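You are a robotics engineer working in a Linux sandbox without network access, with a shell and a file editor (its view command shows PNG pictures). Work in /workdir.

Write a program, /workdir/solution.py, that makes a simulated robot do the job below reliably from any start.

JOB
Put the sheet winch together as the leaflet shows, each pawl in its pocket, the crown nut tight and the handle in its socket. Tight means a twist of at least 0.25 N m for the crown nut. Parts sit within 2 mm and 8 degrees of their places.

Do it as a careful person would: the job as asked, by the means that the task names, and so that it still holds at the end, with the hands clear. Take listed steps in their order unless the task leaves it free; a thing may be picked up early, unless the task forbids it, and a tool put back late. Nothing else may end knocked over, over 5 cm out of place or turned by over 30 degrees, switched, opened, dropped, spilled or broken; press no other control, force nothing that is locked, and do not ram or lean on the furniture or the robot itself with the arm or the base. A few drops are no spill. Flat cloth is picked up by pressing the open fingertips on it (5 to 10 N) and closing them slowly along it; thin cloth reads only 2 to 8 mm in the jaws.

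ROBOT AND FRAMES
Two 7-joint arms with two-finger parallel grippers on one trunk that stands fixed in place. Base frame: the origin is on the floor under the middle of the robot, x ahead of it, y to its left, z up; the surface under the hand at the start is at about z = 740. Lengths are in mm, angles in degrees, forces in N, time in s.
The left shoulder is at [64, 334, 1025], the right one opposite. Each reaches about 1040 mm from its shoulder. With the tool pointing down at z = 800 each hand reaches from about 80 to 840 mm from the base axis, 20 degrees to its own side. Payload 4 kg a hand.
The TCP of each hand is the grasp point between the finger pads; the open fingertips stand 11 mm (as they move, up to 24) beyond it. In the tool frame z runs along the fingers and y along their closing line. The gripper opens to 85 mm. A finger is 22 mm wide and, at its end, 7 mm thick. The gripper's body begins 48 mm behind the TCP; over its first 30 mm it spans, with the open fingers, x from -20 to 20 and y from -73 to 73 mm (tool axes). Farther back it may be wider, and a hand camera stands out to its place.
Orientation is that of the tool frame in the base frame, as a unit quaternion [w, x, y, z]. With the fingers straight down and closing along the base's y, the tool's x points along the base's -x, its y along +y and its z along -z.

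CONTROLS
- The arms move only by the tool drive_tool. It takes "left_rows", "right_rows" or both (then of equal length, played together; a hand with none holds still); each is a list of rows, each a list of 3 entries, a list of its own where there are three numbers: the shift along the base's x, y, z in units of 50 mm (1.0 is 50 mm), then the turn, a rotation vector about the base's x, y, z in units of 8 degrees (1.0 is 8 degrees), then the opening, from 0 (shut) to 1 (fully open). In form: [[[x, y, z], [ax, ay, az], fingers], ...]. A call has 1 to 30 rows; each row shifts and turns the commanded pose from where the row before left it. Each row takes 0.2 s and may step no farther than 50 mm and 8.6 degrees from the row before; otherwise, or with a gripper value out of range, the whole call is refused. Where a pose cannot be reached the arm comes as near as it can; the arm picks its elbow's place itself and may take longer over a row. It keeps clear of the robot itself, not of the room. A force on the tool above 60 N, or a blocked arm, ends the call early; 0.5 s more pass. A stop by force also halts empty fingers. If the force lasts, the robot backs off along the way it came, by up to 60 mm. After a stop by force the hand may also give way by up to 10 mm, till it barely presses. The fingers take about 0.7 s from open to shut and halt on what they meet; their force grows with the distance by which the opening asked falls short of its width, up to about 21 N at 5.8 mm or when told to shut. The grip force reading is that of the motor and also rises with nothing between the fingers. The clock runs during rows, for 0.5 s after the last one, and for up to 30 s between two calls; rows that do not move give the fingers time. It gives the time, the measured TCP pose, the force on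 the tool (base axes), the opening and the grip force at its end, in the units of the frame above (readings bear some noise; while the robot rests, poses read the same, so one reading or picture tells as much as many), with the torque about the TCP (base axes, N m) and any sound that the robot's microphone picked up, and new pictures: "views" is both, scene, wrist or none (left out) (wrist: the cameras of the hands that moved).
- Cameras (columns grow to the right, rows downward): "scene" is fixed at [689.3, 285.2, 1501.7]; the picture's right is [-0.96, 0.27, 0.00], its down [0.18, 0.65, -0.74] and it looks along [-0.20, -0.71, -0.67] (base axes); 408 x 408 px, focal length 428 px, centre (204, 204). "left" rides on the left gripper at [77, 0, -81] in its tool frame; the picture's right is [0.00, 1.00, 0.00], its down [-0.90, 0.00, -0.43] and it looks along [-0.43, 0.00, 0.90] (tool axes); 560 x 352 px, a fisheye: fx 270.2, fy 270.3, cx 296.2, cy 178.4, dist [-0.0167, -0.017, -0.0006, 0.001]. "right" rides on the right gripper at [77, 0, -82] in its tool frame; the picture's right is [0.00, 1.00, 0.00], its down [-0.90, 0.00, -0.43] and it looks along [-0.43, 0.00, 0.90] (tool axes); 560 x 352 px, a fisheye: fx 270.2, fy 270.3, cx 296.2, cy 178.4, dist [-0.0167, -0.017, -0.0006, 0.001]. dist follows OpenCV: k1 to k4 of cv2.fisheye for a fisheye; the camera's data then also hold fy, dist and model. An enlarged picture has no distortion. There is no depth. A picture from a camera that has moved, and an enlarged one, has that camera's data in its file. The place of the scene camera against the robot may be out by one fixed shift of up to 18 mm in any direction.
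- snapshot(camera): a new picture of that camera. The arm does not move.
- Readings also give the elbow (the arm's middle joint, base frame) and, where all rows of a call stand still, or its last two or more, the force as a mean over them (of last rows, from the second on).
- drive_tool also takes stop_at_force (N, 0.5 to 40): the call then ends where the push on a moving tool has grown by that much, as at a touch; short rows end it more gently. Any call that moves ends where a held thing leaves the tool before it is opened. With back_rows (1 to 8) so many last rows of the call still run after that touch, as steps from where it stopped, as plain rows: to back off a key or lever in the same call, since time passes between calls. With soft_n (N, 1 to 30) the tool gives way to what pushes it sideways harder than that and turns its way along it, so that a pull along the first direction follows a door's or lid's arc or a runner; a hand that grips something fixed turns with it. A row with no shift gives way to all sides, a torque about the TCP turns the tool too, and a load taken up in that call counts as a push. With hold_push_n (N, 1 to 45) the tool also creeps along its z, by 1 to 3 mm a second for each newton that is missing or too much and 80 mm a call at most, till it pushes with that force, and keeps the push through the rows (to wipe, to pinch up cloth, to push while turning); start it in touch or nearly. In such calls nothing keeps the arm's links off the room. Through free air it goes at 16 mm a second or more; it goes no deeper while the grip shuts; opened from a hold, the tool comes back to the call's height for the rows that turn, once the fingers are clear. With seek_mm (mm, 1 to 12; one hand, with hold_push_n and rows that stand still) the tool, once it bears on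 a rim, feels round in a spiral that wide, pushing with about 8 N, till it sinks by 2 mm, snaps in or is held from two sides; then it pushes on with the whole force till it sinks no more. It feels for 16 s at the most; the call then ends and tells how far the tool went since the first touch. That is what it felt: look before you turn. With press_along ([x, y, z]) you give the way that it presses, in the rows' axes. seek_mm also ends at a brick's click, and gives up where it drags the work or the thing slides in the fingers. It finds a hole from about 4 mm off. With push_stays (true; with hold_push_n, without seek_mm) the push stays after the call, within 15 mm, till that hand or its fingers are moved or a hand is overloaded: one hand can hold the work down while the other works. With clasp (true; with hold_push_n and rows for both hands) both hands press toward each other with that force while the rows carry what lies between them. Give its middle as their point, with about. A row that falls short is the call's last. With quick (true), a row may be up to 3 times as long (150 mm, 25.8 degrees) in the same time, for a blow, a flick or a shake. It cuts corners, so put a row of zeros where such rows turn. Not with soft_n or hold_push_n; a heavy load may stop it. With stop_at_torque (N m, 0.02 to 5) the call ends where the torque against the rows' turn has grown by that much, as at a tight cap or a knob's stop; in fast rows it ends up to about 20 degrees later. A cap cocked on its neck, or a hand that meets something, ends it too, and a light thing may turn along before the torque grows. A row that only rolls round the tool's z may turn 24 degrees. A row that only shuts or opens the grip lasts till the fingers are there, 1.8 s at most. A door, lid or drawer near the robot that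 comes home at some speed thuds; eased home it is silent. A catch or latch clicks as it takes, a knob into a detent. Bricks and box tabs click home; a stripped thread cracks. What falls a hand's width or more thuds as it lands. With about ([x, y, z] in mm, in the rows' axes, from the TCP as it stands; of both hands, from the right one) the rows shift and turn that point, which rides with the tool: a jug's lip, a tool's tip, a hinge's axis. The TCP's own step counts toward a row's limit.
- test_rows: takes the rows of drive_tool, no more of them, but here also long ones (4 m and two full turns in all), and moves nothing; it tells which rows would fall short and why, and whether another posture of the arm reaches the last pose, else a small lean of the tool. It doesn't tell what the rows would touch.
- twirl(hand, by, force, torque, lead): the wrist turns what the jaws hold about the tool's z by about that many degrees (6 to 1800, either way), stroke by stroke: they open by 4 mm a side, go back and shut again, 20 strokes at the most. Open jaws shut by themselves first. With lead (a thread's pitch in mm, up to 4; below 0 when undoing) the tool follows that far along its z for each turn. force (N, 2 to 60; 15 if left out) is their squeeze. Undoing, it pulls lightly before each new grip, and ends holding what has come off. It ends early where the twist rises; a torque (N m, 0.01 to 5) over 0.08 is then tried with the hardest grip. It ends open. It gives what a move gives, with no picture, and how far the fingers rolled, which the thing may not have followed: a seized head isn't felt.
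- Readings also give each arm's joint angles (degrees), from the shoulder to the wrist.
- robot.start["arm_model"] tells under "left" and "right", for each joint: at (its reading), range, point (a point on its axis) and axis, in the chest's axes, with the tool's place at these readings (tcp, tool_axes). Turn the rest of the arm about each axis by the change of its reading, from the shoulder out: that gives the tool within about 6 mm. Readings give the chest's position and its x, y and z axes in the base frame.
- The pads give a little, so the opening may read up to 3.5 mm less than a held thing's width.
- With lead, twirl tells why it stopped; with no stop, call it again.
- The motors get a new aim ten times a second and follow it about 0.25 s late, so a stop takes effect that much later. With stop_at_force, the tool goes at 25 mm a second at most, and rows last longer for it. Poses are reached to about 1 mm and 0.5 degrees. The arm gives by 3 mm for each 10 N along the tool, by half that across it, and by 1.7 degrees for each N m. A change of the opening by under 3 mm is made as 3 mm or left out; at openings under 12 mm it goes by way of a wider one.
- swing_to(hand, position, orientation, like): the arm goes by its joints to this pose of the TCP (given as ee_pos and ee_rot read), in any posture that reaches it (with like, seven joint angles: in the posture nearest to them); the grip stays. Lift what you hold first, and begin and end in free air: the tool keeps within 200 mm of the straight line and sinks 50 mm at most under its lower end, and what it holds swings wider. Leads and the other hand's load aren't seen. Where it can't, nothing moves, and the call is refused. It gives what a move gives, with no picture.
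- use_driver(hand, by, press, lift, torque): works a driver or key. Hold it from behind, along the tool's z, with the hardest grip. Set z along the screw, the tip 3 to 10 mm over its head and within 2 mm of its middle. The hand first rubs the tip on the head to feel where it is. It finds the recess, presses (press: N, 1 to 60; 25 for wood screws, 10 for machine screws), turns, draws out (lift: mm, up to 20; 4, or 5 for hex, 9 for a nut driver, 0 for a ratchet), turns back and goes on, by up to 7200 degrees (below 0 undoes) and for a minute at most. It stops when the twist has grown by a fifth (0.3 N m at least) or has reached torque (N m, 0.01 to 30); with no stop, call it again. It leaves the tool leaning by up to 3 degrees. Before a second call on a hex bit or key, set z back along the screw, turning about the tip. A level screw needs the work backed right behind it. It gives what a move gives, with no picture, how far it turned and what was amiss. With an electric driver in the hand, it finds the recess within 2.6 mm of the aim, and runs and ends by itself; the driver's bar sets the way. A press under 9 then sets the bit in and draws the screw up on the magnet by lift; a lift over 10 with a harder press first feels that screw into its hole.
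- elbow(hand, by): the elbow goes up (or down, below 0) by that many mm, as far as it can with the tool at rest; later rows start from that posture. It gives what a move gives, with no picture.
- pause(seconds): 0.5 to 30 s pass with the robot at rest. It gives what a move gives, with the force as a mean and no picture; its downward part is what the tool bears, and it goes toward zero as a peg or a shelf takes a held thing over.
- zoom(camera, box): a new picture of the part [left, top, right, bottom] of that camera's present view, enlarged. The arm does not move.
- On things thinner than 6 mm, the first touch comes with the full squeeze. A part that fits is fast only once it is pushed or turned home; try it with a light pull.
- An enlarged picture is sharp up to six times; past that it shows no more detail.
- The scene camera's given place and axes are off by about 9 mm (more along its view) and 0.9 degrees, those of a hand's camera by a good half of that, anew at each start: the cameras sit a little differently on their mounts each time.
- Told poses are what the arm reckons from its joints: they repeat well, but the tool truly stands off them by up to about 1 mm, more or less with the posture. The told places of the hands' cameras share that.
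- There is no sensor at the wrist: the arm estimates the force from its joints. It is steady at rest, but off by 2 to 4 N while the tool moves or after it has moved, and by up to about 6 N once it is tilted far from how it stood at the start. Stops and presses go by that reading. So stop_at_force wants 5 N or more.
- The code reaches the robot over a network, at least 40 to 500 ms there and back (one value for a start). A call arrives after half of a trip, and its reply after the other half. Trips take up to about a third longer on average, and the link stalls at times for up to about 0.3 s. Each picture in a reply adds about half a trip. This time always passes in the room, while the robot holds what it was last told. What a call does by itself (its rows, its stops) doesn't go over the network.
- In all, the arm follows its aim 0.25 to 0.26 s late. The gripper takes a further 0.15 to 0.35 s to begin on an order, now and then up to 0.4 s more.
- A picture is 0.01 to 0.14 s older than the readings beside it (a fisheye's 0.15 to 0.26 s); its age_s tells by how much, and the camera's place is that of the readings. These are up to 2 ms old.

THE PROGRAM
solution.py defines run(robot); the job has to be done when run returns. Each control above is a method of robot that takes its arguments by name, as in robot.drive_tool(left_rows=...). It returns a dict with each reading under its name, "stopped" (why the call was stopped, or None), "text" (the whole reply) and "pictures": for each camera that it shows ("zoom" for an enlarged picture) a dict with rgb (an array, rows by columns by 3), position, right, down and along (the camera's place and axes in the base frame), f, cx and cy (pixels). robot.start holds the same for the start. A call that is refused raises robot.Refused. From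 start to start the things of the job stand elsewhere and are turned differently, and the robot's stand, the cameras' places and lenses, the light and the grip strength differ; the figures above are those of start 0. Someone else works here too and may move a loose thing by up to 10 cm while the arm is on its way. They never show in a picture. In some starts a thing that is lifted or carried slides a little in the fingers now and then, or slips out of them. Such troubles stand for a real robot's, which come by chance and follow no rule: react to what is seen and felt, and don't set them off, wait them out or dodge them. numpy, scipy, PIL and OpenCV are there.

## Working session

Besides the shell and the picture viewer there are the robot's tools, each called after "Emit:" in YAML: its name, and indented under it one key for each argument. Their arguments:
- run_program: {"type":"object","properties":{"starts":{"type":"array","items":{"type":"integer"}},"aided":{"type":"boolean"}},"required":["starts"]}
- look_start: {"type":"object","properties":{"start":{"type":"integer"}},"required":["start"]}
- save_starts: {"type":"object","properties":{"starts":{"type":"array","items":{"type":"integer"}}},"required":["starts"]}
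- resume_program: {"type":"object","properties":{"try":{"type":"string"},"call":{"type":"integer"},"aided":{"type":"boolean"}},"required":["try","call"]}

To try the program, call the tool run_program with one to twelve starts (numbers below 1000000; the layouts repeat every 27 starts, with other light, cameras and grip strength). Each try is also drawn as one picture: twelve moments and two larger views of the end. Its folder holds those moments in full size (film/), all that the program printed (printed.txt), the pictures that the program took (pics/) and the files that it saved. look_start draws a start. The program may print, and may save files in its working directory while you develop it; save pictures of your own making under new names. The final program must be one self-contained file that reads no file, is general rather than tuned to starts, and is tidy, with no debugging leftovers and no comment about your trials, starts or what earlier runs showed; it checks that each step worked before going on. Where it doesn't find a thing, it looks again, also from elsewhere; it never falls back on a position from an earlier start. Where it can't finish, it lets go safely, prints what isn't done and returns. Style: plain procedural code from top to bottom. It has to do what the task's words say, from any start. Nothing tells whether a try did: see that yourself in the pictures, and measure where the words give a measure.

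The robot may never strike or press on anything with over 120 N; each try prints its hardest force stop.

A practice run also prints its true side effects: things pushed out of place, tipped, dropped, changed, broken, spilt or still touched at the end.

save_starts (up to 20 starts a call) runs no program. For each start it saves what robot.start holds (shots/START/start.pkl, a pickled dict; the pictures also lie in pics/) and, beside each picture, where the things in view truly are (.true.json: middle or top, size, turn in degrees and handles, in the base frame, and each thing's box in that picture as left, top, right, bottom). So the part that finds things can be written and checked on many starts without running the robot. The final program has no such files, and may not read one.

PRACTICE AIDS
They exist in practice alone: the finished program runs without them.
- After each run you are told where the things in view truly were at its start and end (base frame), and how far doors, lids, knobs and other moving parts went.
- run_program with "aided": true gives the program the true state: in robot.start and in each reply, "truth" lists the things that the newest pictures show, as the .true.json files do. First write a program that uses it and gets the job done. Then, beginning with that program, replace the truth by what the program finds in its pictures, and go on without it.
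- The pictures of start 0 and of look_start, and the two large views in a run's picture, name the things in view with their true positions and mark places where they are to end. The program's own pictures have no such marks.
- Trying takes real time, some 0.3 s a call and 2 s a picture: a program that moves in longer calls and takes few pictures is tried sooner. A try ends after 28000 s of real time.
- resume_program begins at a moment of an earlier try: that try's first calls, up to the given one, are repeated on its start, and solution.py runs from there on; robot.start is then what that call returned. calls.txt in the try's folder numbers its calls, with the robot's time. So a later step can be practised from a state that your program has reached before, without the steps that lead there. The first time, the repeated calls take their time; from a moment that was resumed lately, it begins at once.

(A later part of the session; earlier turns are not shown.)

```bash
cd /workdir; cat dev/s5_motion.py dev/s6_find.py
```

```text
# ---------------------------------------------------------------- moving the arms

class Trouble(Exception):
    """A step did not go as it should."""


OPEN = 85.2
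AT_EASE = [-60, 12, 0, 83, 0, 85, 0]
CAMERA = frame([76.9, 0, -81.5], turn(-25.49 * Y) @ turn(90 * Z))


def make_hand(start, name):
    model = start["arm_model"][name]
    shoulder, elbow, wrist = np.array(model["point"])[[1, 3, 5]]
    return SimpleNamespace(name=name, shoulder=np.r_[model["point"][0][:2], shoulder[2]] + start["chest position"],
                           links=(size(elbow - shoulder), size(wrist - elbow), size(model["tcp"] - wrist)),
                           roll_sign=-np.sign(np.dot(model["axis"][6], model["tool_axes"][2])),
                           lens=start["pictures"][name], mount=np.eye(4), calibrated=False, offset=np.zeros(3),
                           reading_offset=np.zeros(3), opening=OPEN, load=None, shunned=[])


def note(job, reply):
    """Take over the readings of a reply."""
    for hand in job.hands:
        axes = Rotation.from_quat(np.roll(reply[hand.name + "_ee_rot"], -1)).as_matrix()
        hand.reading = np.array(reply[hand.name + "_ee_pos"])
        hand.tool = frame(hand.reading + hand.reading_offset + hand.offset, axes)
        hand.width = reply[hand.name + "_gripper_width"]
        hand.joints = np.array(reply[hand.name + "_joint angles"])
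        hand.elbow = np.array(reply[hand.name + "_elbow"])
    return reply


def posture(hand, tools):
    """For tool poses, with the elbow on top: the arm's stretch (mm), its three wrist angles and the elbow's place."""
    upper, fore, last = hand.links
    x, y, z, place = np.moveaxis(tools[..., :3, :], -1, 0)
    wrist = place - last * z - hand.shoulder
    stretch, out = size(wrist), unit(wrist)
    side = unit(np.cross(Z, out))
    ahead = np.clip((stretch ** 2 + fore ** 2 - upper ** 2) / (2 * stretch * fore), -1, 1)[..., None]
    forearm = ahead * out - np.sqrt(1 - ahead ** 2) * np.cross(out, side)
    twist = np.degrees(np.arctan2(np.sum(z * side, -1), np.sum(z * np.cross(side, forearm), -1)))
    roll = np.degrees(np.arctan2(np.sum(forearm * y, -1), np.sum(forearm * x, -1)))
    return stretch, twist, angle_between(forearm, z), roll, hand.shoulder + wrist - fore * forearm


def spare(hand, tools):
    """How far tool poses stay from each limit of the arm: 1 is ample, 0 the least to plan with, -0.5 the stop."""
    stretch, twist, bend, roll, _ = posture(hand, tools)
    return np.array([(hand.links[0] + hand.links[1] - 8 - stretch) / 15, (stretch - 275) / 30, (110 - abs(twist)) / 30,
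                     (bend - 15) / 12, (114 - bend) / 6, (166 - abs(roll)) / 20])


def strain(hand, tools):
    """How awkward tool poses are: about 0 at ease, 1 near a limit, infinite beyond; more near poses that failed."""
    left = spare(hand, tools)
    cost = np.where(left.min(0) > 0, np.exp(-np.maximum(left, 0)).sum(0), np.inf)
    for failed in hand.shunned:
        cost = cost + 4 * np.exp(-np.sum(((tools - failed) / [0.7, 0.7, 0.7, 120]) ** 2, (-1, -2)))
    return cost


def glide(hand, start, goal, step):
    """Poses on the straight way to the goal, eased in and out; the tool rolls the way round that its last joint allows."""
    lean = turn_between(start[:3, 2], goal[:3, 2])
    short = bearing((turn(lean) @ start[:3, :3]).T @ goal[:3, 0])
    for roll in (short, short - np.copysign(360, short)):
        count = int(max(size(goal[:3, 3] - start[:3, 3]), np.hypot(size(lean), roll) * 5.5) / step) + 3
        pace = np.minimum(np.minimum(np.arange(count), np.arange(count)[::-1]) + 0.5, 2)
        share = np.r_[0, np.cumsum(pace)] / pace.sum()
        poses = frame(start[:3, 3] + times(share, goal[:3, 3] - start[:3, 3]),
                      turn(times(share, lean)) @ start[:3, :3] @ turn(times(share * roll, Z)))
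        rolls = np.r_[hand.roll_sign * hand.joints[6] if start is hand.tool else 0, posture(hand, poses)[3]]
        if abs(np.unwrap(rolls, period=360)[-1]) < 180 or abs(short) < 10:
            break
    return poses[1:]


def route(job, hand, goal):
    """Corners of a way to a tool pose on which the hand and its load stay clear of everything, or None."""
    def room(poses, floor=0):
        places = swept(poses, points)
        return np.minimum(tree.query(places, distance_upper_bound=23)[0], places[..., 2] - job.table - floor).min(-1)

    def free(first, last, least, floor=0):
        poses = glide(hand, first, last, 14)
        need = np.minimum(least + 0.1 * size(poses[:, :3, 3] - first[:3, 3]), 22)
        return ((spare(hand, poses) > limit).all()
                and all((room(poses[k::5], floor) >= need[k::5]).all() for k in range(min(5, len(poses)))))

    def ways_out(end):
        aside = np.r_[[[0, 0]], circle(35, corners=8), circle(90, corners=16), circle(180, corners=8)]
        places = end[:3, 3] + [[x, y, z] for z in (0, 30, 60, 100, 150, 220) for x, y in aside]
        swing = bearing(places - hand.shoulder) - bearing(end[:3, 3] - hand.shoulder)
        poses = frame(places, turn(times(swing, Z)) @ end[:3, :3])
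        poses = [pose for pose in poses[(spare(hand, poses) > limit + 0.1).all(0)] if room(pose, 85) >= 22]
        least = max(min(room(end), 22) - 3, 0)
        return poses, lru_cache(None)(lambda k: free(end, poses[k], min(least, 8)))

    def connect(first, last, depth):
        (outs, out_free), (ins, in_free) = ways_out(first), ways_out(last)
        pairs = sorted(itertools.product(range(len(outs)), range(len(ins))), key=lambda pair: (
            size(np.diff(np.array([first, outs[pair[0]], ins[pair[1]], last])[:, :3, 3], axis=0)) @ [1.5, 1, 1.5]))
        for tried, (i, j) in enumerate((i, j) for i, j in pairs if out_free(i) and in_free(j)):
            if tried % (1 + tried // 30) == 0 and free(outs[i], ins[j], 22, 75):
                return [first, outs[i], ins[j], last]
        for i, j in job.chance.permutation([(i, j) for i, j in pairs if out_free(i) and in_free(j)])[:4 * depth]:
            between = connect(outs[i], ins[j], depth - 1)
            if between:
                return [first, *between, last]
        return None

    tree, points = cKDTree(cloud(located(job)), balanced_tree=False), gripper(round(max(hand.width, hand.opening))).points
    if hand.load:
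        points = np.r_[points, moved(hand.hold, surface(hand.load.kind.shape, 8))]
    limit = np.minimum(np.minimum(spare(hand, hand.tool), spare(hand, goal)), 0)[:, None] - 0.2
    corners = connect(hand.tool, goal, 1)
    return corners and ([pose for before, pose in zip(corners, corners[1:]) if not np.allclose(before, pose)] or [goal])


def still(hand, count):
    return [[[0, 0, 0], [0, 0, 0], float(hand.opening / OPEN)]] * count


def rows_along(hand, corners, step):
    poses = [hand.tool]
    for corner in corners:
        poses.extend(glide(hand, poses[-1], corner, step))
    return [[((after[:3, 3] - before[:3, 3]) / 50).tolist(), (turn_vector(after[:3, :3] @ before[:3, :3].T) / 8).tolist(),
             float(hand.opening / OPEN)] for before, after in zip(poses, poses[1:])]


def play(job, hand, rows, **options):
    """Run rows and see that the load is still there. Tells why the arm stopped early, if it did."""
    for first in range(0, len(rows), 30):
        reply = note(job, job.robot.drive_tool(**{hand.name + "_rows": rows[first:first + 30]}, **options))
        if hand.load and ("left the tool" in str(reply["stopped"]) or hand.width < hand.grip_width / 2):
            thing, hand.load = hand.load, None
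            thing.last = (hand.tool @ hand.hold)[:3, 3]
            raise Trouble("the %s slipped out of the fingers" % thing.kind.name)
        if reply["stopped"]:
            return reply["stopped"]
    return None


def creep(job, hand, corners, step=5, force=8):
    """Move gently and stop at a touch. Tells how far the tool stays from the end."""
    play(job, hand, rows_along(hand, corners, step) + still(hand, 1), stop_at_force=force)
    return size(hand.tool[:3, 3] - corners[-1][:3, 3])


def set_fingers(job, hand, opening):
    hand.opening = min(opening, OPEN)
    play(job, hand, still(hand, 5))


def try_to_go(job, hand, goal, then=()):
    """Go to a pose round all that is known, if the arm can get there and on to the further poses."""
    if size(posture(hand, hand.tool)[4] - hand.elbow) > 90:
        with suppress(job.robot.Refused):
            note(job, job.robot.elbow(hand=hand.name, by=float(posture(hand, hand.tool)[4][2] - hand.elbow[2] + 10)))
    corners = route(job, hand, goal)
    DEBUG("route", hand, goal, corners)  # DEV
    if corners is None:
        return False
    trials = (rows_along(hand, [*corners, *then], step) for step in itertools.count(45, 15))
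    if "fall short" in job.robot.test_rows(**{hand.name + "_rows": next(rows for rows in trials if len(rows) <= 30)})["text"]:
        return False
    rows = rows_along(hand, corners, 36 if hand.load else 45) + still(hand, 2)
    for row in [] if hand.load or len(corners) < 2 else rows[:len(rows_along(hand, corners[:1], 45))]:
        row[2] = float(np.clip(hand.width / OPEN, 0, 1))
    stopped = play(job, hand, rows)
    if stopped:
        hand.shunned.append(goal)
        raise Trouble("the %s hand was stopped: %s" % (hand.name, stopped))
    return size(hand.tool[:3, 3] - goal[:3, 3]) < 6


def park(job, hand):
    """Bring the hand out to its own side, with the arm at ease."""
    way = turn(np.sign(hand.shoulder[1]) * 60 * Z)
    goal = frame(hand.shoulder + way @ [400, 0, 75], way @ turn(180 * X))
    if size(hand.tool[:3, 3] - goal[:3, 3]) > 20:
        above = [frame(np.r_[hand.tool[:2, 3] + share * (hand.shoulder - hand.tool[:3, 3])[:2], goal[2, 3]], hand.tool[:3, :3])
                 for share in (0.1, 0.3, -0.2)]
        if not any(try_to_go(job, hand, pose) for pose in [goal, *above]) and hand.tool[2, 3] < job.table + 260:
            raise Trouble("the %s hand cannot get clear" % hand.name)
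    if size(hand.tool[:3, 3] - goal[:3, 3]) > 20 or abs(hand.joints - AT_EASE).max() > 45:
        note(job, job.robot.swing_to(hand=hand.name, position=goal[:3, 3].tolist(), like=AT_EASE,
                                     orientation=np.roll(Rotation.from_matrix(goal[:3, :3]).as_quat(), 1).tolist()))


def travel(job, hand, goal, then=()):
    """Bring the tool to a pose, with the other hand out of the way."""
    park(job, next(other for other in job.hands if other is not hand))
    if try_to_go(job, hand, goal, then):
        return
    if abs(hand.joints[2]) > 45:
        park(job, hand)
        if try_to_go(job, hand, goal, then):
            return
    hand.shunned.append([goal, *then][-1])
    raise Trouble("the %s hand cannot get there" % hand.name)


# ---------------------------------------------------------------- taking pictures

def zoom_box(hand, points):
    """The square of the hand's fisheye picture that holds the points."""
    lens, local = hand.lens, moved(inverse(hand.tool @ CAMERA @ hand.mount), points)
    angle = np.minimum(np.arctan2(size(local[:, :2]), local[:, 2]), 1.4)[:, None]
    angle = angle * np.polyval([*lens["dist"][::-1], 1], angle ** 2)
    limit = np.array(lens["rgb"].shape[1::-1])
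    pixels = np.clip(unit(local[:, :2]) * angle * [lens["f"], lens["fy"]] + [lens["cx"], lens["cy"]], 0, limit)
    half = int(np.clip(np.ptp(pixels, axis=0).max() / 2, 55, limit[1] / 2 - 1))
    middle = np.clip((pixels.min(0) + pixels.max(0)) / 2, half, limit - half).astype(int)
    return np.r_[middle - half, middle + half].tolist()


def look(job, hand, points=None):
    """A view of the points, or of all that lies ahead of the fingers. The camera's told place is finer than the
    reading of the tool's pose, so it is taken over."""
    middle = int(hand.lens["cx"])
    boxes = [[middle + left, top, middle + left + 134, top + 134] for left in (-195, -67, 61) for top in (0, 124)]
    view = make_view([job.robot.zoom(camera=hand.name, box=box)["pictures"]["zoom"]
                      for box in (boxes if points is None else [zoom_box(hand, points)])])
    view.told = frame(hand.offset) @ view.pose
    view.pose, hand.tool = view.told @ hand.mount, view.told @ inverse(CAMERA)
    hand.reading_offset = hand.tool[:3, 3] - hand.offset - hand.reading
    view.covers = [(gripper(round(hand.width)).shape, hand.tool)]
    return view


def go_to_view(job, hand, target, distance, wish, heading=None):
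    """Bring the hand's camera to look at a point, as nearly as possible from the wished direction."""
    grid = list(itertools.product(range(0, 360, 20), range(0, 61, 10), range(0, 360, 20)))
    axes = Rotation.from_euler("ZYZ", grid, degrees=True).as_matrix()
    tools = frame(target + distance * axes[:, :, 2], axes @ turn(170 * X)) @ inverse(CAMERA @ hand.mount)
    cost = angle_between(axes[:, :, 2], wish) / 10 + abs(posture(hand, tools)[3]) / 100
    if heading is not None:
        cost += angle_between(tools[:, :3, 1], np.cross(heading, Z)) / 20
    tree, hand.opening = cKDTree(cloud(located(job))[::5]), OPEN
    for _ in range(5):
        total = cost + 2 * strain(hand, tools)
        for tool in tools[np.argsort(total)[:np.isfinite(total).sum()]]:
            if tree.query(moved(tool, gripper(OPEN).points), distance_upper_bound=40)[0].min() > 35:
                with suppress(Trouble):
                    return travel(job, hand, tool)
                break
    raise Trouble("the %s hand cannot look there" % hand.name)


# ---------------------------------------------------------------- finding things

def grid_of(xs, ys):
    return np.array([[x, y, 0.0] for x in xs for y in ys])


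def nearest_hand(job, point):
    return min(job.hands, key=lambda hand: size(hand.shoulder - point) - 120 * hand.calibrated)


def base_in(job, view, area, yaws, cell):
    """The best fit of the base in a view, and its score."""
    kind = job.base.kind
    peaks = rough_poses(kind, resting(kind, [Z], yaws), [(view, trace_edges(view))], area, job.table, cell, 40 * cell)
    fits = [best_fit(kind.shape, pose, [view], covers_of(job, job.base), 6, (30, 30, 5, 1, 1, 3), 6)
            for pose in best_apart(kind, peaks, 4)]
    return max(fits, key=lambda fit: fit[1], default=(None, 0))


def outlooks(job):
    """Wide views: first from the fixed camera, then from the hands all round the robot."""
    height, width = job.robot.start["pictures"]["scene"]["rgb"].shape[:2]
    boxes = np.array([[x, y, x + 0.52, y + 0.52] for x in (0, 0.48) for y in (0, 0.48)]) * [width, height, width, height]
    yield make_view([job.robot.zoom(camera="scene", box=box)["pictures"]["zoom"] for box in boxes.astype(int).tolist()])
    for angle in (0, 30, 60, -30, -60):
        target = turn(angle * Z) @ [620, 0, job.table]
        hand = nearest_hand(job, target)
        go_to_view(job, hand, target, 480, Z, turn(angle * Z) @ X)
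        yield look(job, hand)


def find_base(job):
    """Roughly find the base. The racks beside it tell which of its four sides is the front."""
    def merit(pose):
        return (best_fit(job.racks.kind.shape, pose, [view], [], 10, (9, 9, 9, 1, 1, 2), 4)[1]
                + 0.15 * pose[:2, 0] @ unit(pose[:2, 3]))

    for view in outlooks(job):
        pose, score = base_in(job, view, grid_of(range(0, 1001, 100), range(-1000, 1001, 100)), range(0, 90, 5), 5)
        DEBUG("view", "base", view, job.base.kind, pose, score)  # DEV
        if score > FOUND:
            job.base.pose = job.racks.pose = max(pose @ job.base.kind.twins, key=merit)
            job.heading = bearing(job.base.pose[:3, 0])
            return
    raise Trouble("the winch's base was not found")


def solve_mount(shape, views, fits):
    """How the camera sits against its told place so that all views show the base in one level pose; that pose; and
    the largest disagreement that is left (mm)."""
    def poses(v):
        return frame(v[:3], turn(v[3:6])), frame(v[6:9]) @ fits[0] @ spun(v[9:])

    def misfit(v):
        mount, pose = poses(v)
        seen = [moved(view.told @ mount @ inverse(view.pose) @ fit, points) for view, fit in zip(views, fits)]
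        return np.r_[(seen - moved(pose, points)).ravel(), v[:3] / 15, v[3:6] / 1.5, 3000 * pose[2, :2]]

    points = shape.middle + 70 * np.r_[np.eye(3), -np.eye(3)]
    solution = least_squares(misfit, np.zeros(12))
    return *poses(solution.x), abs(solution.fun[:-8]).max()


def calibrate(job, hand):
    """Measure how the hand's camera sits, from views of the base. The first hand also fixes where the base is."""
    views, fits = [], []
    for angle in () if hand.calibrated else (-90, 0, 90, 45, -45, -120, 120):
        middle = moved(job.base.pose, 55 * Z)
        go_to_view(job, hand, middle, 300, turn(angle * Z) @ unit((hand.shoulder - middle) * [1, 1, 0]) * 0.8 + Z)
        view = look(job, hand, middle + 110 * SIDES)
        pose, score = base_in(job, view, middle + grid_of((-50, 0, 50), (-50, 0, 50)), [job.heading], 2.5)
        DEBUG("view", "calibrate", view, job.base.kind, pose, score)  # DEV
        if score > FOUND:
            views, fits = views[-2:] + [view], fits[-2:] + [pose]
        if len(views) < 3:
            continue
        mount, pose, disagreement = solve_mount(job.base.kind.shape, views, fits)
        DEBUG("mount", mount[:3, 3], turn_vector(mount[:3, :3]), pose[:3, 3], disagreement)  # DEV
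        if disagreement < 1.5:
            if not any(other.calibrated for other in job.hands):
                job.base.pose = job.racks.pose = pose
                job.table, job.heading = pose[2, 3], bearing(pose[:3, 0])
            hand.mount, hand.offset, hand.calibrated = mount, job.base.pose[:3, 3] - pose[:3, 3], True
            hand.tool = frame(hand.offset) @ hand.tool
            break
    if not hand.calibrated:
        raise Trouble("the %s camera does not see the base well" % hand.name)


def review(job, views):
    """Bring the loose things that the views should show up to date; those that are gone count as lost."""
    for thing in loose(job):
        middle, covers = middle_of(thing), covers_of(job, thing)
        if sum(pick_pixels(view.seen, project(view, middle)) and in_sight(view.pose[:3, 3], middle[None], covers + view.covers)[0]
               for view in views) >= 2:
            pose, score = close_fit(job, thing, thing.pose, views, 2)
            DEBUG("review", thing.kind, pose, score, 0)  # DEV
            if score > least_score(thing.kind, pose):
                thing.pose = pose
            else:
                lose(thing)


def survey(job):
    """Look over the whole bench, each time from somewhat different places, and find what is missing."""
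    shift = turn(137 * job.surveys * Z) @ [70 * bool(job.surveys), 0, 0]
    stations, views = list(moved(job.base.pose, grid_of((-70, 180), (-390, -130, 130, 390)) + shift)), []
    job.surveys += 1
    shares = [(hand, [station for station in stations if nearest_hand(job, station) is hand]) for hand in job.hands]
    for hand, share in sorted(shares, key=lambda pair: size(pair[0].tool[:3, 3] - job.base.pose[:3, 3])):
        while share:
            station = share.pop(int(np.argmin(size(share - hand.tool[:3, 3]))))
            with suppress(Trouble):
                calibrate(job, hand)
                go_to_view(job, hand, station, 400, Z, job.base.pose[:3, 0])
                views.append(look(job, hand))
    review(job, views)
    search(job, views, moved(job.base.pose, grid_of(range(-200, 351, 25), range(-520, 521, 25))), 2 * (job.surveys > 1))


def views_round(job, target, radius, slope):
    """Three views of a spot from different sides."""
    hand, views = nearest_hand(job, target), []
    calibrate(job, hand)
    for angle in np.array([-100, 0, 100]) + job.chance.uniform(-30, 30):
        go_to_view(job, hand, target, 330, turn(angle * Z) @ unit((hand.shoulder - target) * [1, 1, 0]) * slope + Z)
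        views.append(look(job, hand, target + radius * SIDES))
    return views


def search_round(job, spot):
    spot = np.r_[spot[:2], job.table + 15]
    views = views_round(job, spot, 150, 0.5)
    review(job, views)
    search(job, views, spot + grid_of(range(-120, 121, 40), range(-120, 121, 40)), 2)
```

```bash
cd /workdir; cat dev/s7_plan.py dev/debug.py; cat tmp/rp.py tmp/r6.py tmp/r1.py tmp/ed.py
```

```text
# ---------------------------------------------------------------- choosing how to hold a thing

APPROACH, RETREAT = 65, 35


def drawn_back(tools, distance):
    return tools @ frame(-distance * Z)


def opening_for(width):
    return min(width + 10, OPEN)


def grasps(kind, grip):
    """The tool poses (in the kind's frame) that take a grip well enough without touching the part elsewhere, and
    what each costs."""
    if grip.grasps is None:
        leans = [*range(-180, 180, 15), -5, 5, -7.5, 7.5, -10, 10, -22, 22, -112, 112]
        side, lean, depth, aside = np.array(list(itertools.product(
            (1, -1), leans, (-2, 0, 1.7, 3, 4.5, 7, 10, 14), (0, -4, 4, -7, 7, -9, 9)))).T
        y = times(side, grip.line)
        z = turn(lean[:, None] * y) @ -unit(grip.contact)
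        x = np.cross(y, z)
        tools = frame(grip.point + (depth - finger_reach(grip.width))[:, None] * z + aside[:, None] * x, np.stack([x, y, z], -1))
        stretch = times(np.linspace(-0.5, 0.5, 21), grip.contact)
        inside = np.minimum(11 - abs(x @ stretch.T - aside[:, None]), depth[:, None] - z @ stretch.T)
        touch = np.clip(inside / 3, 0, 1).mean(1) * size(grip.contact)
        space, skin = hand_space(grip.width + 5, grip.width + 10, APPROACH), surface(kind.shape, 3)
        good = [k for k in np.flatnonzero(touch > min(3.2, 0.5 * size(grip.contact)))
                if gap(space, moved(inverse(tools[k]), skin)).min() > 1.4]
        cost = grip.cost + 14 / np.maximum(touch, 1) + abs(aside) / 25 + x @ grip.point / 100
        grip.grasps = tools[good], cost[good]
    return grip.grasps


def rise_to_clear(job, thing, pose):
    """How far a thing has to rise from a pose to be above all that stands within its outline."""
    hull, points = moved(pose, thing.kind.hull), cloud(located(job, thing))
    sides = ConvexHull(hull[:, :2]).equations
    within = (points[:, :2] @ sides[:, :2].T + sides[:, 2]).max(1) < 3
    return max(points[within, 2].max(initial=0) - hull[:, 2].min(), 8) + 12


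def crowding(room):
    return np.where(room > 1.2, 7 / np.maximum(room, 1) ** 2, np.inf)


def stop_options(job, hand, width, holds, back, poses, extras, rises):
    """One end of a carry: the tool at each pose of the thing (rows) with each hold (columns), and the cost so far."""
    tools = poses[:, None] @ holds
    corners = np.concatenate([solid.reshape(-1, 3) for w in (width, opening_for(width)) for solid in hand_solids(w)])
    corners = np.r_[corners, corners * [1, -1, 1]]
    corners = corners[ConvexHull(corners).vertices].astype(np.float32)
    lowest = (tools[..., 2, :3].astype(np.float32) @ corners.T + np.minimum(corners[:, 2], 0) / 15).min(-1)
    cost = (np.reshape(extras, (-1, 1)) + crowding(tools[..., 2, 3] + lowest - job.table + 1.4)
            + (angle_between(tools[..., :3, 2], -Z) / 55) ** 2)
    alive = np.isfinite(cost)
    raised = frame(times(np.broadcast_to(np.reshape(rises, (-1, 1)), cost.shape)[alive], Z)) @ tools[alive]
    cost[alive] += np.max([strain(hand, stop) for stop in (tools[alive], drawn_back(tools[alive], back), raised)], axis=0)
    space = hand_space(width, opening_for(width), back, back == APPROACH and width < 30)
    return SimpleNamespace(tools=tools, plain=cost, cost=cost.copy(), space=space)


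def cheapest(costs, ends, points, bound):
    """The best hold and its row at each end, if it costs less than the bound. The room round the hand is measured
    only for the best so far; the nearest point found there is then held against all the other options."""
    while True:
        total = costs + sum(end.cost.min(0) for end in ends)
        if total.min(initial=np.inf) >= bound:
            return None
        column = total.argmin()
        rows = [end.cost[:, column].argmin() for end in ends]
        for end, row in zip(ends, rows):
            local = moved(inverse(end.tools[row, column]), points)
            near = np.flatnonzero((abs(local[:, 0]) < 125) & (abs(local[:, 1]) < 100) & (local[:, 2] < 40))
            rooms = np.array([gap([piece], local[near]) for piece in end.space])
            if rooms.min(initial=99) < 10:
                piece, nearest = np.unravel_index(rooms.argmin(), rooms.shape)
                alive = np.isfinite(end.cost) & (total < bound)
                tools = end.tools[alive]
                room = gap([end.space[piece]], np.einsum("ni,nij->nj", points[near[nearest]] - tools[:, :3, 3], tools[:, :3, :3]))
                end.cost[alive] = np.maximum(end.cost[alive], end.plain[alive] + crowding(room))
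        cost = costs[column] + sum(end.cost[row, column] for end, row in zip(ends, rows))
        if cost < min(total[column] + 0.25, bound):
            return cost, column, rows


def plan_carry(job, thing, places):
    """The hand and the grasp (on one of the thing's twin poses) to carry it to one of the places, or None."""
    best, kind, points = None, thing.kind, cloud(located(job, thing))
    twins, rise = thing.pose @ kind.twins, rise_to_clear(job, thing, thing.pose)
    twins = twins[twins[:, 2, 2] > twins[:, 2, 2].max() - 1]
    for grip, hand in itertools.product([grip for grip in kind.grips if grip.exact or not places.exact], job.hands):
        holds, costs = grasps(kind, grip)
        usable = np.flatnonzero(np.isfinite(stop_options(job, hand, grip.width, holds, APPROACH, twins, 0, rise).cost).any(0))
        usable = usable[np.argsort(costs[usable] + job.chance.uniform(0, 4, len(usable)))[:150000 // len(places.poses)]]
        ends = [stop_options(job, hand, grip.width, holds[usable], *end)
                for end in ((APPROACH, twins, 0, rise), (RETREAT, places.poses, places.extras, places.rises))]
        change = 2 * (not hand.calibrated) + size(hand.tool[:3, 3] - job.base.pose[:3, 3]) / 2000
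        found = cheapest(costs[usable] + change, ends, points, best.cost if best else np.inf)
        if found:
            cost, column, rows = found
            best = SimpleNamespace(cost=cost, hand=hand, width=grip.width, pose=twins[rows[0]], place=rows[1],
                                   grasp=holds[usable[column]])
    DEBUG("plan", job, thing, places, best)  # DEV
    return best


def plan_put(job, hand, places, favourite):
    """Which of the places suits the load as it now sits in the fingers."""
    extras = places.extras + 2.0 * (np.arange(len(places.poses)) != favourite)
    end = stop_options(job, hand, hand.grip_width, inverse(hand.hold)[None], RETREAT, places.poses, extras, places.rises)
    found = cheapest(np.zeros(1), [end], cloud(located(job)), np.inf)
    return found[2][0] if found else None


def seat_places(job, thing, seat):
    """A part's seat in all its guises. A ring on the post may also be let go above its seat, to slide down; the handle
    may first go in pointing another way, to be taken again from above."""
    height = seat[2, 3] - job.table
    lifts = np.r_[0, 3, 4.5, np.arange(8, 112 - height, 8)] if len(thing.kind.twins) >= 24 else np.zeros(1)
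    twins = thing.kind.twins[thing.kind.twins[:, 2, 2] > 0]
    if thing.kind.name == "handle":
        twins = spun(times(range(0, 360, 45), Z))
    poses = (frame(times(lifts, Z))[:, None] @ seat @ twins).reshape(-1, 4, 4)
    lifts, final = np.repeat(lifts, len(twins)), thing.kind.round | (np.arange(len(poses)) == 0)
    return SimpleNamespace(poses=poses, final=final, extras=lifts / 18 + 5 * ~final,
                           rises=rise_to_clear(job, thing, seat) - lifts, exact=True)


def free_places(job, thing):
    """Poses on free spots of the bench: better those from which the thing settles upright, and turned like the
    seat that is to be filled."""
    kind, bench = thing.kind, job.base.pose
    ups = (np.r_[kind.rests, distinct(SIDES, kind.twins, 14)] @ kind.twins[:, :3, :3]).transpose(1, 0, 2)
    ups = ups[np.arange(len(ups)), ups[..., 2].round(3).argmax(1)]
    ends = toppled(kind, ups)
    extras = angle_between(ends @ kind.twins[:, :3, :3], Z).min(0) / 5 + (angle_between(ups, ends) / 14) ** 1.5
    kept = np.union1d(range(len(kind.rests)), np.argsort(extras)[:36])
    attitudes = np.concatenate([spun(times(range(0, 360, 30), Z)) @ resting(kind, [up], [0]) for up in ups[kept]])
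    extras = (np.repeat(extras[kept], 12) + job.chance.uniform(0, 1, len(attitudes))
              + angle_between((bench @ attitudes)[:, :3, 1], job.seat[:3, 1]) / 60)
    free = np.zeros((241, 101), np.uint8)
    free[14:-14, 2:-8] = 1
    taken = np.round((moved(inverse(bench), cloud(located(job)))[:, :2] + [200, 600]) / 5).astype(int)
    free[np.clip(taken[:, 1], 0, 240), np.clip(taken[:, 0], 0, 100)] = 0
    distance = 5 * cv2.distanceTransform(free, cv2.DIST_L2, 5)
    spots = grid_of(range(-130, 260, 25), range(-450, 451, 25))
    outline = swept(attitudes, surface(kind.shape, 16))[..., :2]
    room = np.array([pick_pixels(distance, (outline + spot[:2] + [200, 600]) / 5).min(1) for spot in spots])
    far = np.max([size(moved(bench, spots) - hand.shoulder) for hand in job.hands], axis=0)
    cost = np.where(room > 9, 6 * np.exp(-room / 25), 99) + (far / 150 + job.chance.uniform(0, 0.7, len(spots)))[:, None]
    chosen = np.array([(cost + 99 * (side * spots[:, 1:2] < 0)).argmin(0) for side in (1, -1)])
    extras = (extras + np.take_along_axis(cost, chosen, 0)).ravel()
    poses = (bench @ frame(spots[chosen]) @ attitudes).reshape(-1, 4, 4)[extras < 99]
    return SimpleNamespace(poses=poses, extras=extras[extras < 99], rises=np.full(len(poses), 30.0), exact=False)


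import time as _time, pickle as _pickle, builtins as _builtins, traceback as _tb
np.set_printoptions(precision=1, suppress=True, linewidth=250)
_D = SimpleNamespace(log=None, t0=_time.time(), n=0, calls=0, t=0, troubles=0, first=0)
def _say(*a):
    if _D.log is None: _D.log = open('log.txt', 'w')
    _builtins.print('%4d c%d t%d' % (_time.time() - _D.t0, _D.calls, _D.t), *[round(float(x), 2) if isinstance(x, (float, np.floating)) else x for x in a], file=_D.log, flush=True)
def print(*a):
    _say('PRINT', *a); _builtins.print(*a); _D.troubles += 4 if 'no ' in str(a) else 1
    if _D.troubles > LIMIT: raise KeyboardInterrupt
LIMIT, RESUME = 9, None
def _diff(kind, pose, ref): return moved(pose, kind.shape.middle) - moved(ref, kind.shape.middle), turn_vector(pose[:3, :3] @ ref[:3, :3].T)
def DEBUG(what, *a):
    if what == 'fit': return
    if what in ('found', 'review'): return _say(what, a[0].name, moved(a[1], a[0].shape.middle), 'up', a[1][2, :3], a[2], a[3])
    if what == 'route': return a[2] is None and _say('NO ROUTE', a[0].name, a[0].tool[:3, 3], a[1][:3, 3], a[1][:3, 2])
    if what == 'step':
        _pickle.dump({k: ([(t.kind.name, t.pose, t.last, t.fixed) for t in v] if k == 'things' else v) for k, v in vars(a[0]).items() if k not in ('robot', 'base', 'racks')}, open('job%02d.pkl' % (a[1] + _D.first), 'wb'))
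        return _say('STEP', a[1] + _D.first, a[2], __import__('resource').getrusage(0).ru_maxrss // 1024)
    if what == 'plan':
        job, thing, places, b = a
        if not b: return _say('NO PLAN', thing.kind.name, places.exact)
        p, q = b.pose @ b.grasp, places.poses[b.place] @ b.grasp
        return _say('plan' if places.exact else 'ASIDE', thing.kind.name, b.hand.name, 'cost', b.cost, 'w', b.width, 'lean %d %d' % (angle_between(p[:3, 2], -Z), angle_between(q[:3, 2], -Z)), 'hold', moved(inverse(b.grasp), thing.kind.shape.middle), 'at', p[:3, 3], 'to', places.poses[b.place][:3, 3], places.poses[b.place][2, :3])
    if what == 'view':
        tag, view, kind, pose, score = a[:5]; _D.n += 1; im = view.rgb[..., ::-1].copy()
        if pose is not None:
            i = showing(view, kind.shape, pose, [])
            for u in project(view, moved(pose, kind.shape.points[i])): cv2.circle(im, tuple(int(x * 16) for x in u), 6, (255, 255, 0), -1, cv2.LINE_AA, 4)
        if len(a) > 6: _pickle.dump(dict(jpg=cv2.imencode('.jpg', view.rgb, [1, 97])[1], pose=view.pose, f=view.f, centre=view.centre, tool=view.covers[0][1], width=[h.width for h in a[6].hands], load=a[7] and a[7].grip_width, kind=kind.name, fit=pose, score=score, ref=a[5], things=[(t.kind.name, t.pose) for t in located(a[6])]), open('p%03d_%s.pkl' % (_D.n, tag), 'wb'))
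        cv2.imwrite('v%03d_%s.jpg' % (_D.n, tag), im)
        return _say('v%03d' % _D.n, tag, kind.name, score, *(_diff(kind, pose, a[5]) if len(a) > 5 else [] if pose is None else [pose[:3, 3]]))
    _say(what, *a)
class _Robot:
    def __init__(s, r): s.r = r; s.start = r.start; s.Refused = r.Refused
    def __getattr__(s, name):
        def call(**k):
            try: r = getattr(s.r, name)(**k)
            except s.Refused as e: _say('REFUSED', name, e); raise
            _D.calls += 1; _D.t = r.get('t', _D.t)
            odd = [l for l in r.get('text', '').split('\n') if any(w in l for w in ('short', 'sound', 'heard', 'thud', 'click', 'crack', 'first touch'))]
            if r.get('stopped') or odd or name in ('swing_to', 'elbow'): _say('call', name, r.get('stopped'), *odd)
            return r
        return call
_run = run
def run(robot):
    global persist
    if RESUME:
        import base64; n, state = RESUME[0], _pickle.loads(base64.b64decode(RESUME[1])); real, skip = persist, [1, 2, 3]; _D.first, _D.calls = n, RESUME[2]
        def persist(job, *a):
            if not skip: return real(job, *a)
            if skip.pop() == 1:
                for t, (_, t.pose, t.last, t.fixed) in zip(job.things, state.pop('things')): pass
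                vars(job).update(state); note(job, robot.start); SEATS[:] = SEATS[n:]
            return True
    try: _run(_Robot(robot))
    except KeyboardInterrupt: _builtins.print('gave up (dev limit)')
    except Exception: _say('CRASH', _tb.format_exc()); _builtins.print('CRASH, see log.txt')
"replay helpers: job_at(run,step), view_at(run,[calls],job)"
import sys,glob,json,pickle,os,time
ARGS=sys.argv[1:]
exec(''.join(open(f).read() for f in sorted(glob.glob('/workdir/dev/s[0-9]_*.py'))).replace('if len(pictures) == 1: ','')); os.chdir('/workdir/tmp'); exec(open('/workdir/dev/debug.py').read()); _D.log=sys.stdout; print=_builtins.print
K=make_kinds()
def job_at(run,step):
    s=pickle.load(open(f'/workdir/runs/{run}/job{step:02d}.pkl','rb')); th=[SimpleNamespace(kind=K[k],pose=p,last=l,fixed=f) for k,p,l,f in s.pop('things')]
    j=SimpleNamespace(things=th,base=th[0],racks=th[1],**s); j.seat=j.base.pose@SEATS[step][1]; return j
def pic_no(run,call):
    L=[l.split() for l in open(f'/workdir/runs/{run}/calls.txt') if l[0].isdigit()]
    return sorted(int(os.path.basename(p).split('_')[0]) for p in glob.glob(f'/workdir/runs/{run}/pics/*_zoom.png'))[[int(l[0]) for l in L if l[3]=='zoom'].index(call)]
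def pic(run,call):
    p=f'/workdir/runs/{run}/pics/{pic_no(run,call):03d}_zoom'; d=json.load(open(p+'.json')); d['rgb']=cv2.imread(p+'.png')[...,::-1]; return d
def view_at(run,calls,hand,width=85):
    v=make_view([pic(run,c) for c in calls]); v.told=frame(hand.offset)@v.pose; v.pose=v.told@hand.mount; v.covers=[(gripper(round(width)).shape,v.told@inverse(CAMERA))]; return v
def draw(views,items=(),S=480,cols=4):
    ims=[]
    for v in views:
        im=v.rgb[...,::-1].copy()
        for n,(sh,pose) in enumerate(items(v) if callable(items) else items):
            for u in project(v,moved(pose,sh.points[showing(v,sh,pose,[])])): cv2.circle(im,tuple(int(x*16) for x in u),8,[(255,255,0),(0,0,255),(0,255,255)][n%3],-1,cv2.LINE_AA,4)
        s=S/max(im.shape[:2]); im=cv2.resize(im,None,fx=s,fy=s,interpolation=cv2.INTER_AREA); o=np.zeros((S,S,3),np.uint8); o[:im.shape[0],:im.shape[1]]=im; cv2.putText(o,getattr(v,'tag',''),(5,20),0,.6,(0,0,255),2); ims.append(o)
    c=min(len(ims),cols)
    while len(ims)%c: ims.append(0*ims[0])
    cv2.imwrite('/workdir/tmp/m.png',np.vstack([np.hstack(ims[i:i+c]) for i in range(0,len(ims),c)]))
def load_p(path):
    d=pickle.load(open(path,'rb')); rgb=cv2.imdecode(d['jpg'],1); P=d['pose']
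    v=make_view([dict(rgb=rgb[3:-3,3:-3],f=d['f'],cx=d['centre'][0]+0.5-3,cy=d['centre'][1]+0.5-3,position=P[:3,3],right=P[:3,0],down=P[:3,1],along=P[:3,2])])
    w=d['load'] or min(d['width']); v.covers=[(gripper(round(w)).shape,d['tool'])]; v.tag=path.split('start')[-1][:-4]
    return SimpleNamespace(view=v,kind=K[d['kind']],covers=[(K[k].shape,p) for k,p in d['things']],**{k:d[k] for k in('fit','score','ref','tool','load','things')})
def survey_views(run,job,after=0,before=10**6):
    L=[l.split() for l in open(f'/workdir/runs/{run}/calls.txt') if l[0].isdigit()]; z=[int(l[0]) for l in L if l[3]=='zoom']; out=[]
    for c in z:
        if after<c<before and c-1 not in z and all(c+i in z for i in range(6)) and len(out)<8:
            p=np.array(pic(run,c)['position']); d=np.array(pic(run,c)['along']); p=p+d*(job.table-p[2])/d[2]
            best=None
            for h in [h for h in job.hands if h.calibrated]:
                v=view_at(run,range(c,c+6),h); s=sum(refine(t.kind.shape,t.pose,[v],[],.5,[.1]*6)[1] for t in located(job))
                if best is None or s>best[0]: best=s,v
            out.append(best[1])
    return out
def crop(v,c,r,sh=None,p=None,S=300):
    u=project(v,c); s=S/2/(r*v.f/size(c-v.pose[:3,3])); M=np.c_[s*np.eye(2),S/2-s*u]; im=cv2.warpAffine((255*(v.rgb[...,::-1]/255)**.7).astype(np.uint8),M,(S,S),flags=cv2.INTER_CUBIC)
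    if sh:
        for q in project(v,moved(p,sh.points[showing(v,sh,p,[])])): cv2.circle(im,tuple(int(x) for x in M@np.r_[q,1]),0,(255,255,0),-1)
    return im
def tile(ims,c):
    while len(ims)%c: ims.append(0*ims[0])
    cv2.imwrite('/workdir/tmp/m.png',np.vstack([np.hstack(ims[i:i+c]) for i in range(0,len(ims),c)]))
exec(open('/workdir/tmp/rp.py').read())
import resource; M=lambda:resource.getrusage(0).ru_maxrss//1024
print(M())
run=ARGS[0]; job=job_at(run,0); views=survey_views(run,job); print(M())
for t in job.things[2:]: t.pose=None
search(job,views,moved(job.base.pose, grid_of(range(-200, 351, 25), range(-520, 521, 25))),0); print(M())
exec(open('/workdir/tmp/rp.py').read())
run='020_start55'; job=job_at(run,4); h=job.hands[0]
views=[view_at(run,[c],h) for c in (217,220,223)]
k=K['spindle']; print(k.rests)
for t in job.things:
    if t.kind is k or t.kind.name=='roller bearing' and t.pose[0,3]>500: t.pose=None
old=DEBUG; fits=[]
def DEBUG(what,*a):
    if what=='fit' and a[0] is k and size(moved(a[1],k.shape.middle)-[637,356,749])<40: print('fit',moved(a[1],k.shape.middle),a[1][:3,2],a[1][2,:3],round(a[2],2),a[3]); fits.append((a[2],a[1]))
    else: old(what,*a)
k.leeway=.1; spot=np.array([601.8,389.5,755]); search(job,views,spot+grid_of(range(-120,121,40),range(-120,121,40)),2)
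def sub(f,a,b):
    import glob; f=glob.glob('/workdir/dev/'+f+'*.py')[0]
    s=open(f).read(); assert s.count(a)==1,(f,a,s.count(a)); open(f,'w').write(s.replace(a,b))
```

```bash
cd /workdir; export OMP_NUM_THREADS=1; (time python tmp/r6.py 021_start57) 2>&1 | tail -30; grep found runs/021_start57/log.txt | head -20
```

```text
121
360
   7 c0 t0 found leaflet [991.9 -67.5 872.6] up [0. 0. 1.] 0.55 0
  23 c0 t0 found stripper ring [ 496.9 -482.   744. ] up [0. 0. 1.] 0.61 0
  24 c0 t0 found wide-bore jaw [ 497.5 -263.4  746.3] up [0. 0. 1.] 0.51 0
  24 c0 t0 found roller bearing [494.6  29.1 749.9] up [ 0. -0.  1.] 0.48 0
  25 c0 t0 found bearing spacer [ 784.7 -186.4  743.6] up [ 0. -0.  1.] 0.48 0
  25 c0 t0 found roller bearing [ 540.8 -166.6  750.1] up [-0. -0.  1.] 0.46 0
  26 c0 t0 found feeder arm [794.1 -80.7 743.1] up [-0.4 -0.   0.9] 0.41 0
  27 c0 t0 found handle [ 590.4 -275.6  753. ] up [-0.   1.   0.1] 0.42 0
  28 c0 t0 found spindle [ 770.6 -280.2  795. ] up [ 0. -0.  1.] 0.38 0
  28 c0 t0 found drum [649.2 299.  766.9] up [0. 0. 1.] 0.38 0
  29 c0 t0 found crown jaw [ 665.7 -309.6  745.6] up [ 0. -0.  1.] 0.34 0
  30 c0 t0 found crown nut [ 845.5 -358.8  743.9] up [-0. -0.  1.] 0.35 0
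  32 c0 t0 found nylon washer [760.8 145.8 757.2] up [-0. -0.  1.] 0.56 0
  33 c0 t0 found thrust washer [760.7 224.9 757.4] up [-0.  0.  1.] 0.42 0
  38 c0 t0 found pawl [580.6 -10.6 746.2] up [0. 0. 1.] 0.34 0
  38 c0 t0 found pawl [663.8 188.  746.2] up [0. 0. 1.] 0.33 0
  39 c0 t0 found pawl [634.9   5.6 746.2] up [0. 0. 1.] 0.31 0
385

real	0m39.928s
user	0m39.729s
sys	0m0.508s
 162 c99 t137 found leaflet [992.  -67.5 872.4] up [0. 0. 1.] 0.55 0
 199 c99 t137 found stripper ring [ 496.9 -482.   744.1] up [ 0. -0.  1.] 0.61 0
 199 c99 t137 found wide-bore jaw [ 497.5 -263.4  746.4] up [0. 0. 1.] 0.51 0
 199 c99 t137 found roller bearing [494.5  29.1 749.8] up [ 0. -0.  1.] 0.49 0
 200 c99 t137 found bearing spacer [ 784.6 -186.4  743.7] up [ 0. -0.  1.] 0.48 0
 200 c99 t137 found roller bearing [ 540.8 -166.6  750.1] up [-0.  0.  1.] 0.46 0
 202 c99 t137 found feeder arm [794.  -80.6 743.3] up [-0.4 -0.   0.9] 0.41 0
 203 c99 t137 found handle [ 590.4 -275.6  753.1] up [-0.   1.   0.1] 0.42 0
 203 c99 t137 found spindle [ 770.6 -280.2  795. ] up [ 0. -0.  1.] 0.38 0
 204 c99 t137 found drum [649.2 299.  767. ] up [0. 0. 1.] 0.38 0
 205 c99 t137 found crown jaw [ 665.6 -309.6  745.6] up [ 0. -0.  1.] 0.34 0
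 206 c99 t137 found crown nut [ 845.4 -358.8  744.1] up [-0. -0.  1.] 0.35 0
 209 c99 t137 found nylon washer [760.8 145.8 757.2] up [-0. -0.  1.] 0.56 0
 209 c99 t137 found thrust washer [760.7 224.9 757.4] up [-0.  0.  1.] 0.42 0
 216 c99 t137 found pawl [580.6 -10.7 746.3] up [0. 0. 1.] 0.34 0
 216 c99 t137 found pawl [663.8 187.9 746.4] up [0. 0. 1.] 0.33 0
 216 c99 t137 found pawl [634.9   5.5 746.4] up [0. 0. 1.] 0.31 0
 275 c119 t220 found pawl [660.7 116.1 746.4] up [-0.  0.  1.] 0.33 0
 379 c140 t298 found pawl [663.7 187.7 746.4] up [0. 0. 1.] 0.29 0
 447 c149 t338 found pawl [580.9 -10.3 746.4] up [0. 0. 1.] 0.3 0
```

```bash
cd /workdir; export OMP_NUM_THREADS=1; (time python tmp/r1.py) 2>&1 | tail -30; cat tmp/lg.sh; sh tmp/lg.sh 021_start55 | tail -60
```

```text
[[-0.4  0.9  0. ]
 [ 0.   0.  -1. ]
 [ 0.   0.   1. ]]
   1 c0 t0 found roller bearing [637.3 317.2 751.1] up [-0.  0.  1.] 0.54 0
fit [639.4 364.2 750.1] [-0.9  0.4  0.1] [-0.3  1.   0.1] 0.15 1
fit [659.6 354.7 751.1] [ 0.9 -0.4 -0.1] [-0.7  0.7 -0.1] 0.09 1
fit [642.2 326.2 755.7] [ 0.8  0.4 -0.4] [-0.4  0.8 -0.4] 0.02 1
fit [639.  360.8 748.4] [-0.9  0.4  0.1] [ 0.9 -0.5  0.1] 0.24 2
fit [635.9 352.3 757.5] [-0.9  0.4  0. ] [0.9 0.4 0. ] 0.07 2
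   8 c0 t0 found spindle [639.  360.6 748.9] up [ 0.9 -0.3  0. ] 0.25 2

real	0m9.050s
user	0m8.905s
sys	0m0.156s
# usage: lg.sh RUN_start [pattern to drop]
grep -v -E "${2:-review|found|calibrate| pick |align|lowered|elbow None|swing_to None| grip }" $(ls -d /workdir/runs/$1* | tail -1)/log.txt | sed 's/  */ /g; s/\[ /[/g; s/^ //' | cut -d' ' -f2,4- | cut -c1-135
c10 v001 base base 0.48 [518.8 490.7 726.5]
c20 mount [-5.9 2.1 11.4] [0.3 -0.2 0.3] [515.7 473.8 739.9] 0.28
c84 STEP 0 pawl 391
c84 plan pawl left cost 4.55 w 23.0 lean 0 0 hold [4. 0. 24.2] at [660.1 601.8 771.4] to [515.7 507.3 767.9] [-0. -0. 1.]
c94 v006 held pawl 0.53 [-0.1 -1.3 -0.5] [-0.3 0.5 0.3]
c99 v007 seat pawl 0.0 [0. 0. 0.] [0. 0. 0.]
c109 v008 seat pawl 0.53 [0.2 -0.2 -0. ] [0.4 0.3 0.6]
c109 STEP 1 pawl 391
c109 plan pawl left cost 5.69 w 23.0 lean 0 0 hold [4. 0. 24.2] at [433. 303.4 771.5] to [549.2 473.7 767.9] [0. -0. 1.]
c120 v010 held pawl 0.62 [-0.1 0. 0.3] [0.3 -0.5 0.2]
c125 v011 seat pawl 0.0 [0. 0. 0.] [0. 0. 0.]
c136 v012 seat pawl 0.51 [-0.4 0.2 -0. ] [0.2 -0.6 0. ]
c136 STEP 2 pawl 391
c136 plan pawl left cost 4.69 w 23.0 lean 0 0 hold [4. 0. 24.2] at [329.2 654.9 771.4] to [482.2 473.8 767.9] [-0. 0. 1.]
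c146 v014 held pawl 0.61 [-0.7 0.4 -1.5] [-0.5 -0.4 0.1]
c147 v015 slid pawl 0.57 [-0.1 0.4 -0.6] [-0.1 0.1 0.2]
c152 v016 seat pawl 0.0 [0. 0. 0.] [0. 0. 0.]
c161 v017 seat pawl 0.49 [-0.2 0.3 -0.1] [0.2 0.1 -0.4]
c161 STEP 3 pawl 391
c161 plan pawl left cost 4.45 w 23.0 lean 0 0 hold [4. 0. 24.2] at [500.4 728.1 771.3] to [515.6 440.3 767.9] [0. 0. 1.]
c171 v019 held pawl 0.63 [0.3 1.1 0.7] [0.4 -0.5 -0.3]
c176 v020 seat pawl 0.0 [0. 0. 0.] [0. 0. 0.]
c185 v021 seat pawl 0.55 [-0.6 -0.3 -0.3] [-2.2 -0.1 0. ]
c185 STEP 4 spindle 391
c185 plan spindle left cost 1.58 w 20.0 lean 10 9 hold [6.5 0. 56.8] at [705.6 456.3 853.1] to [515.7 473.8 810.9] [0. -0. 1.]
c187 call test_rows None left hand would fall short: row 18, 19 (row 18: joint 1 at its end (1 is at the shoulder); short by 7.0 mm and
c188 call test_rows None left hand would fall short: row 11, 12, 13 (row 11: joint 1 at its end (1 is at the shoulder); short by 14.0 m
c199 call drive_tool stopped in row 14 (left hand): the held thing left the tool; the commanded pose is now the measured one heard: thu
c199 PRINT Trying again: the spindle slipped out of the fingers
c272 NO PLAN spindle True
c272 NO PLAN spindle False
c272 PRINT Trying again: there is no way to take hold of the spindle
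c336 NO PLAN spindle True
c336 NO PLAN spindle False
c336 PRINT Trying again: there is no way to take hold of the spindle
c336 NO PLAN spindle True
c336 NO PLAN spindle False
c336 PRINT Trying again: there is no way to take hold of the spindle
```

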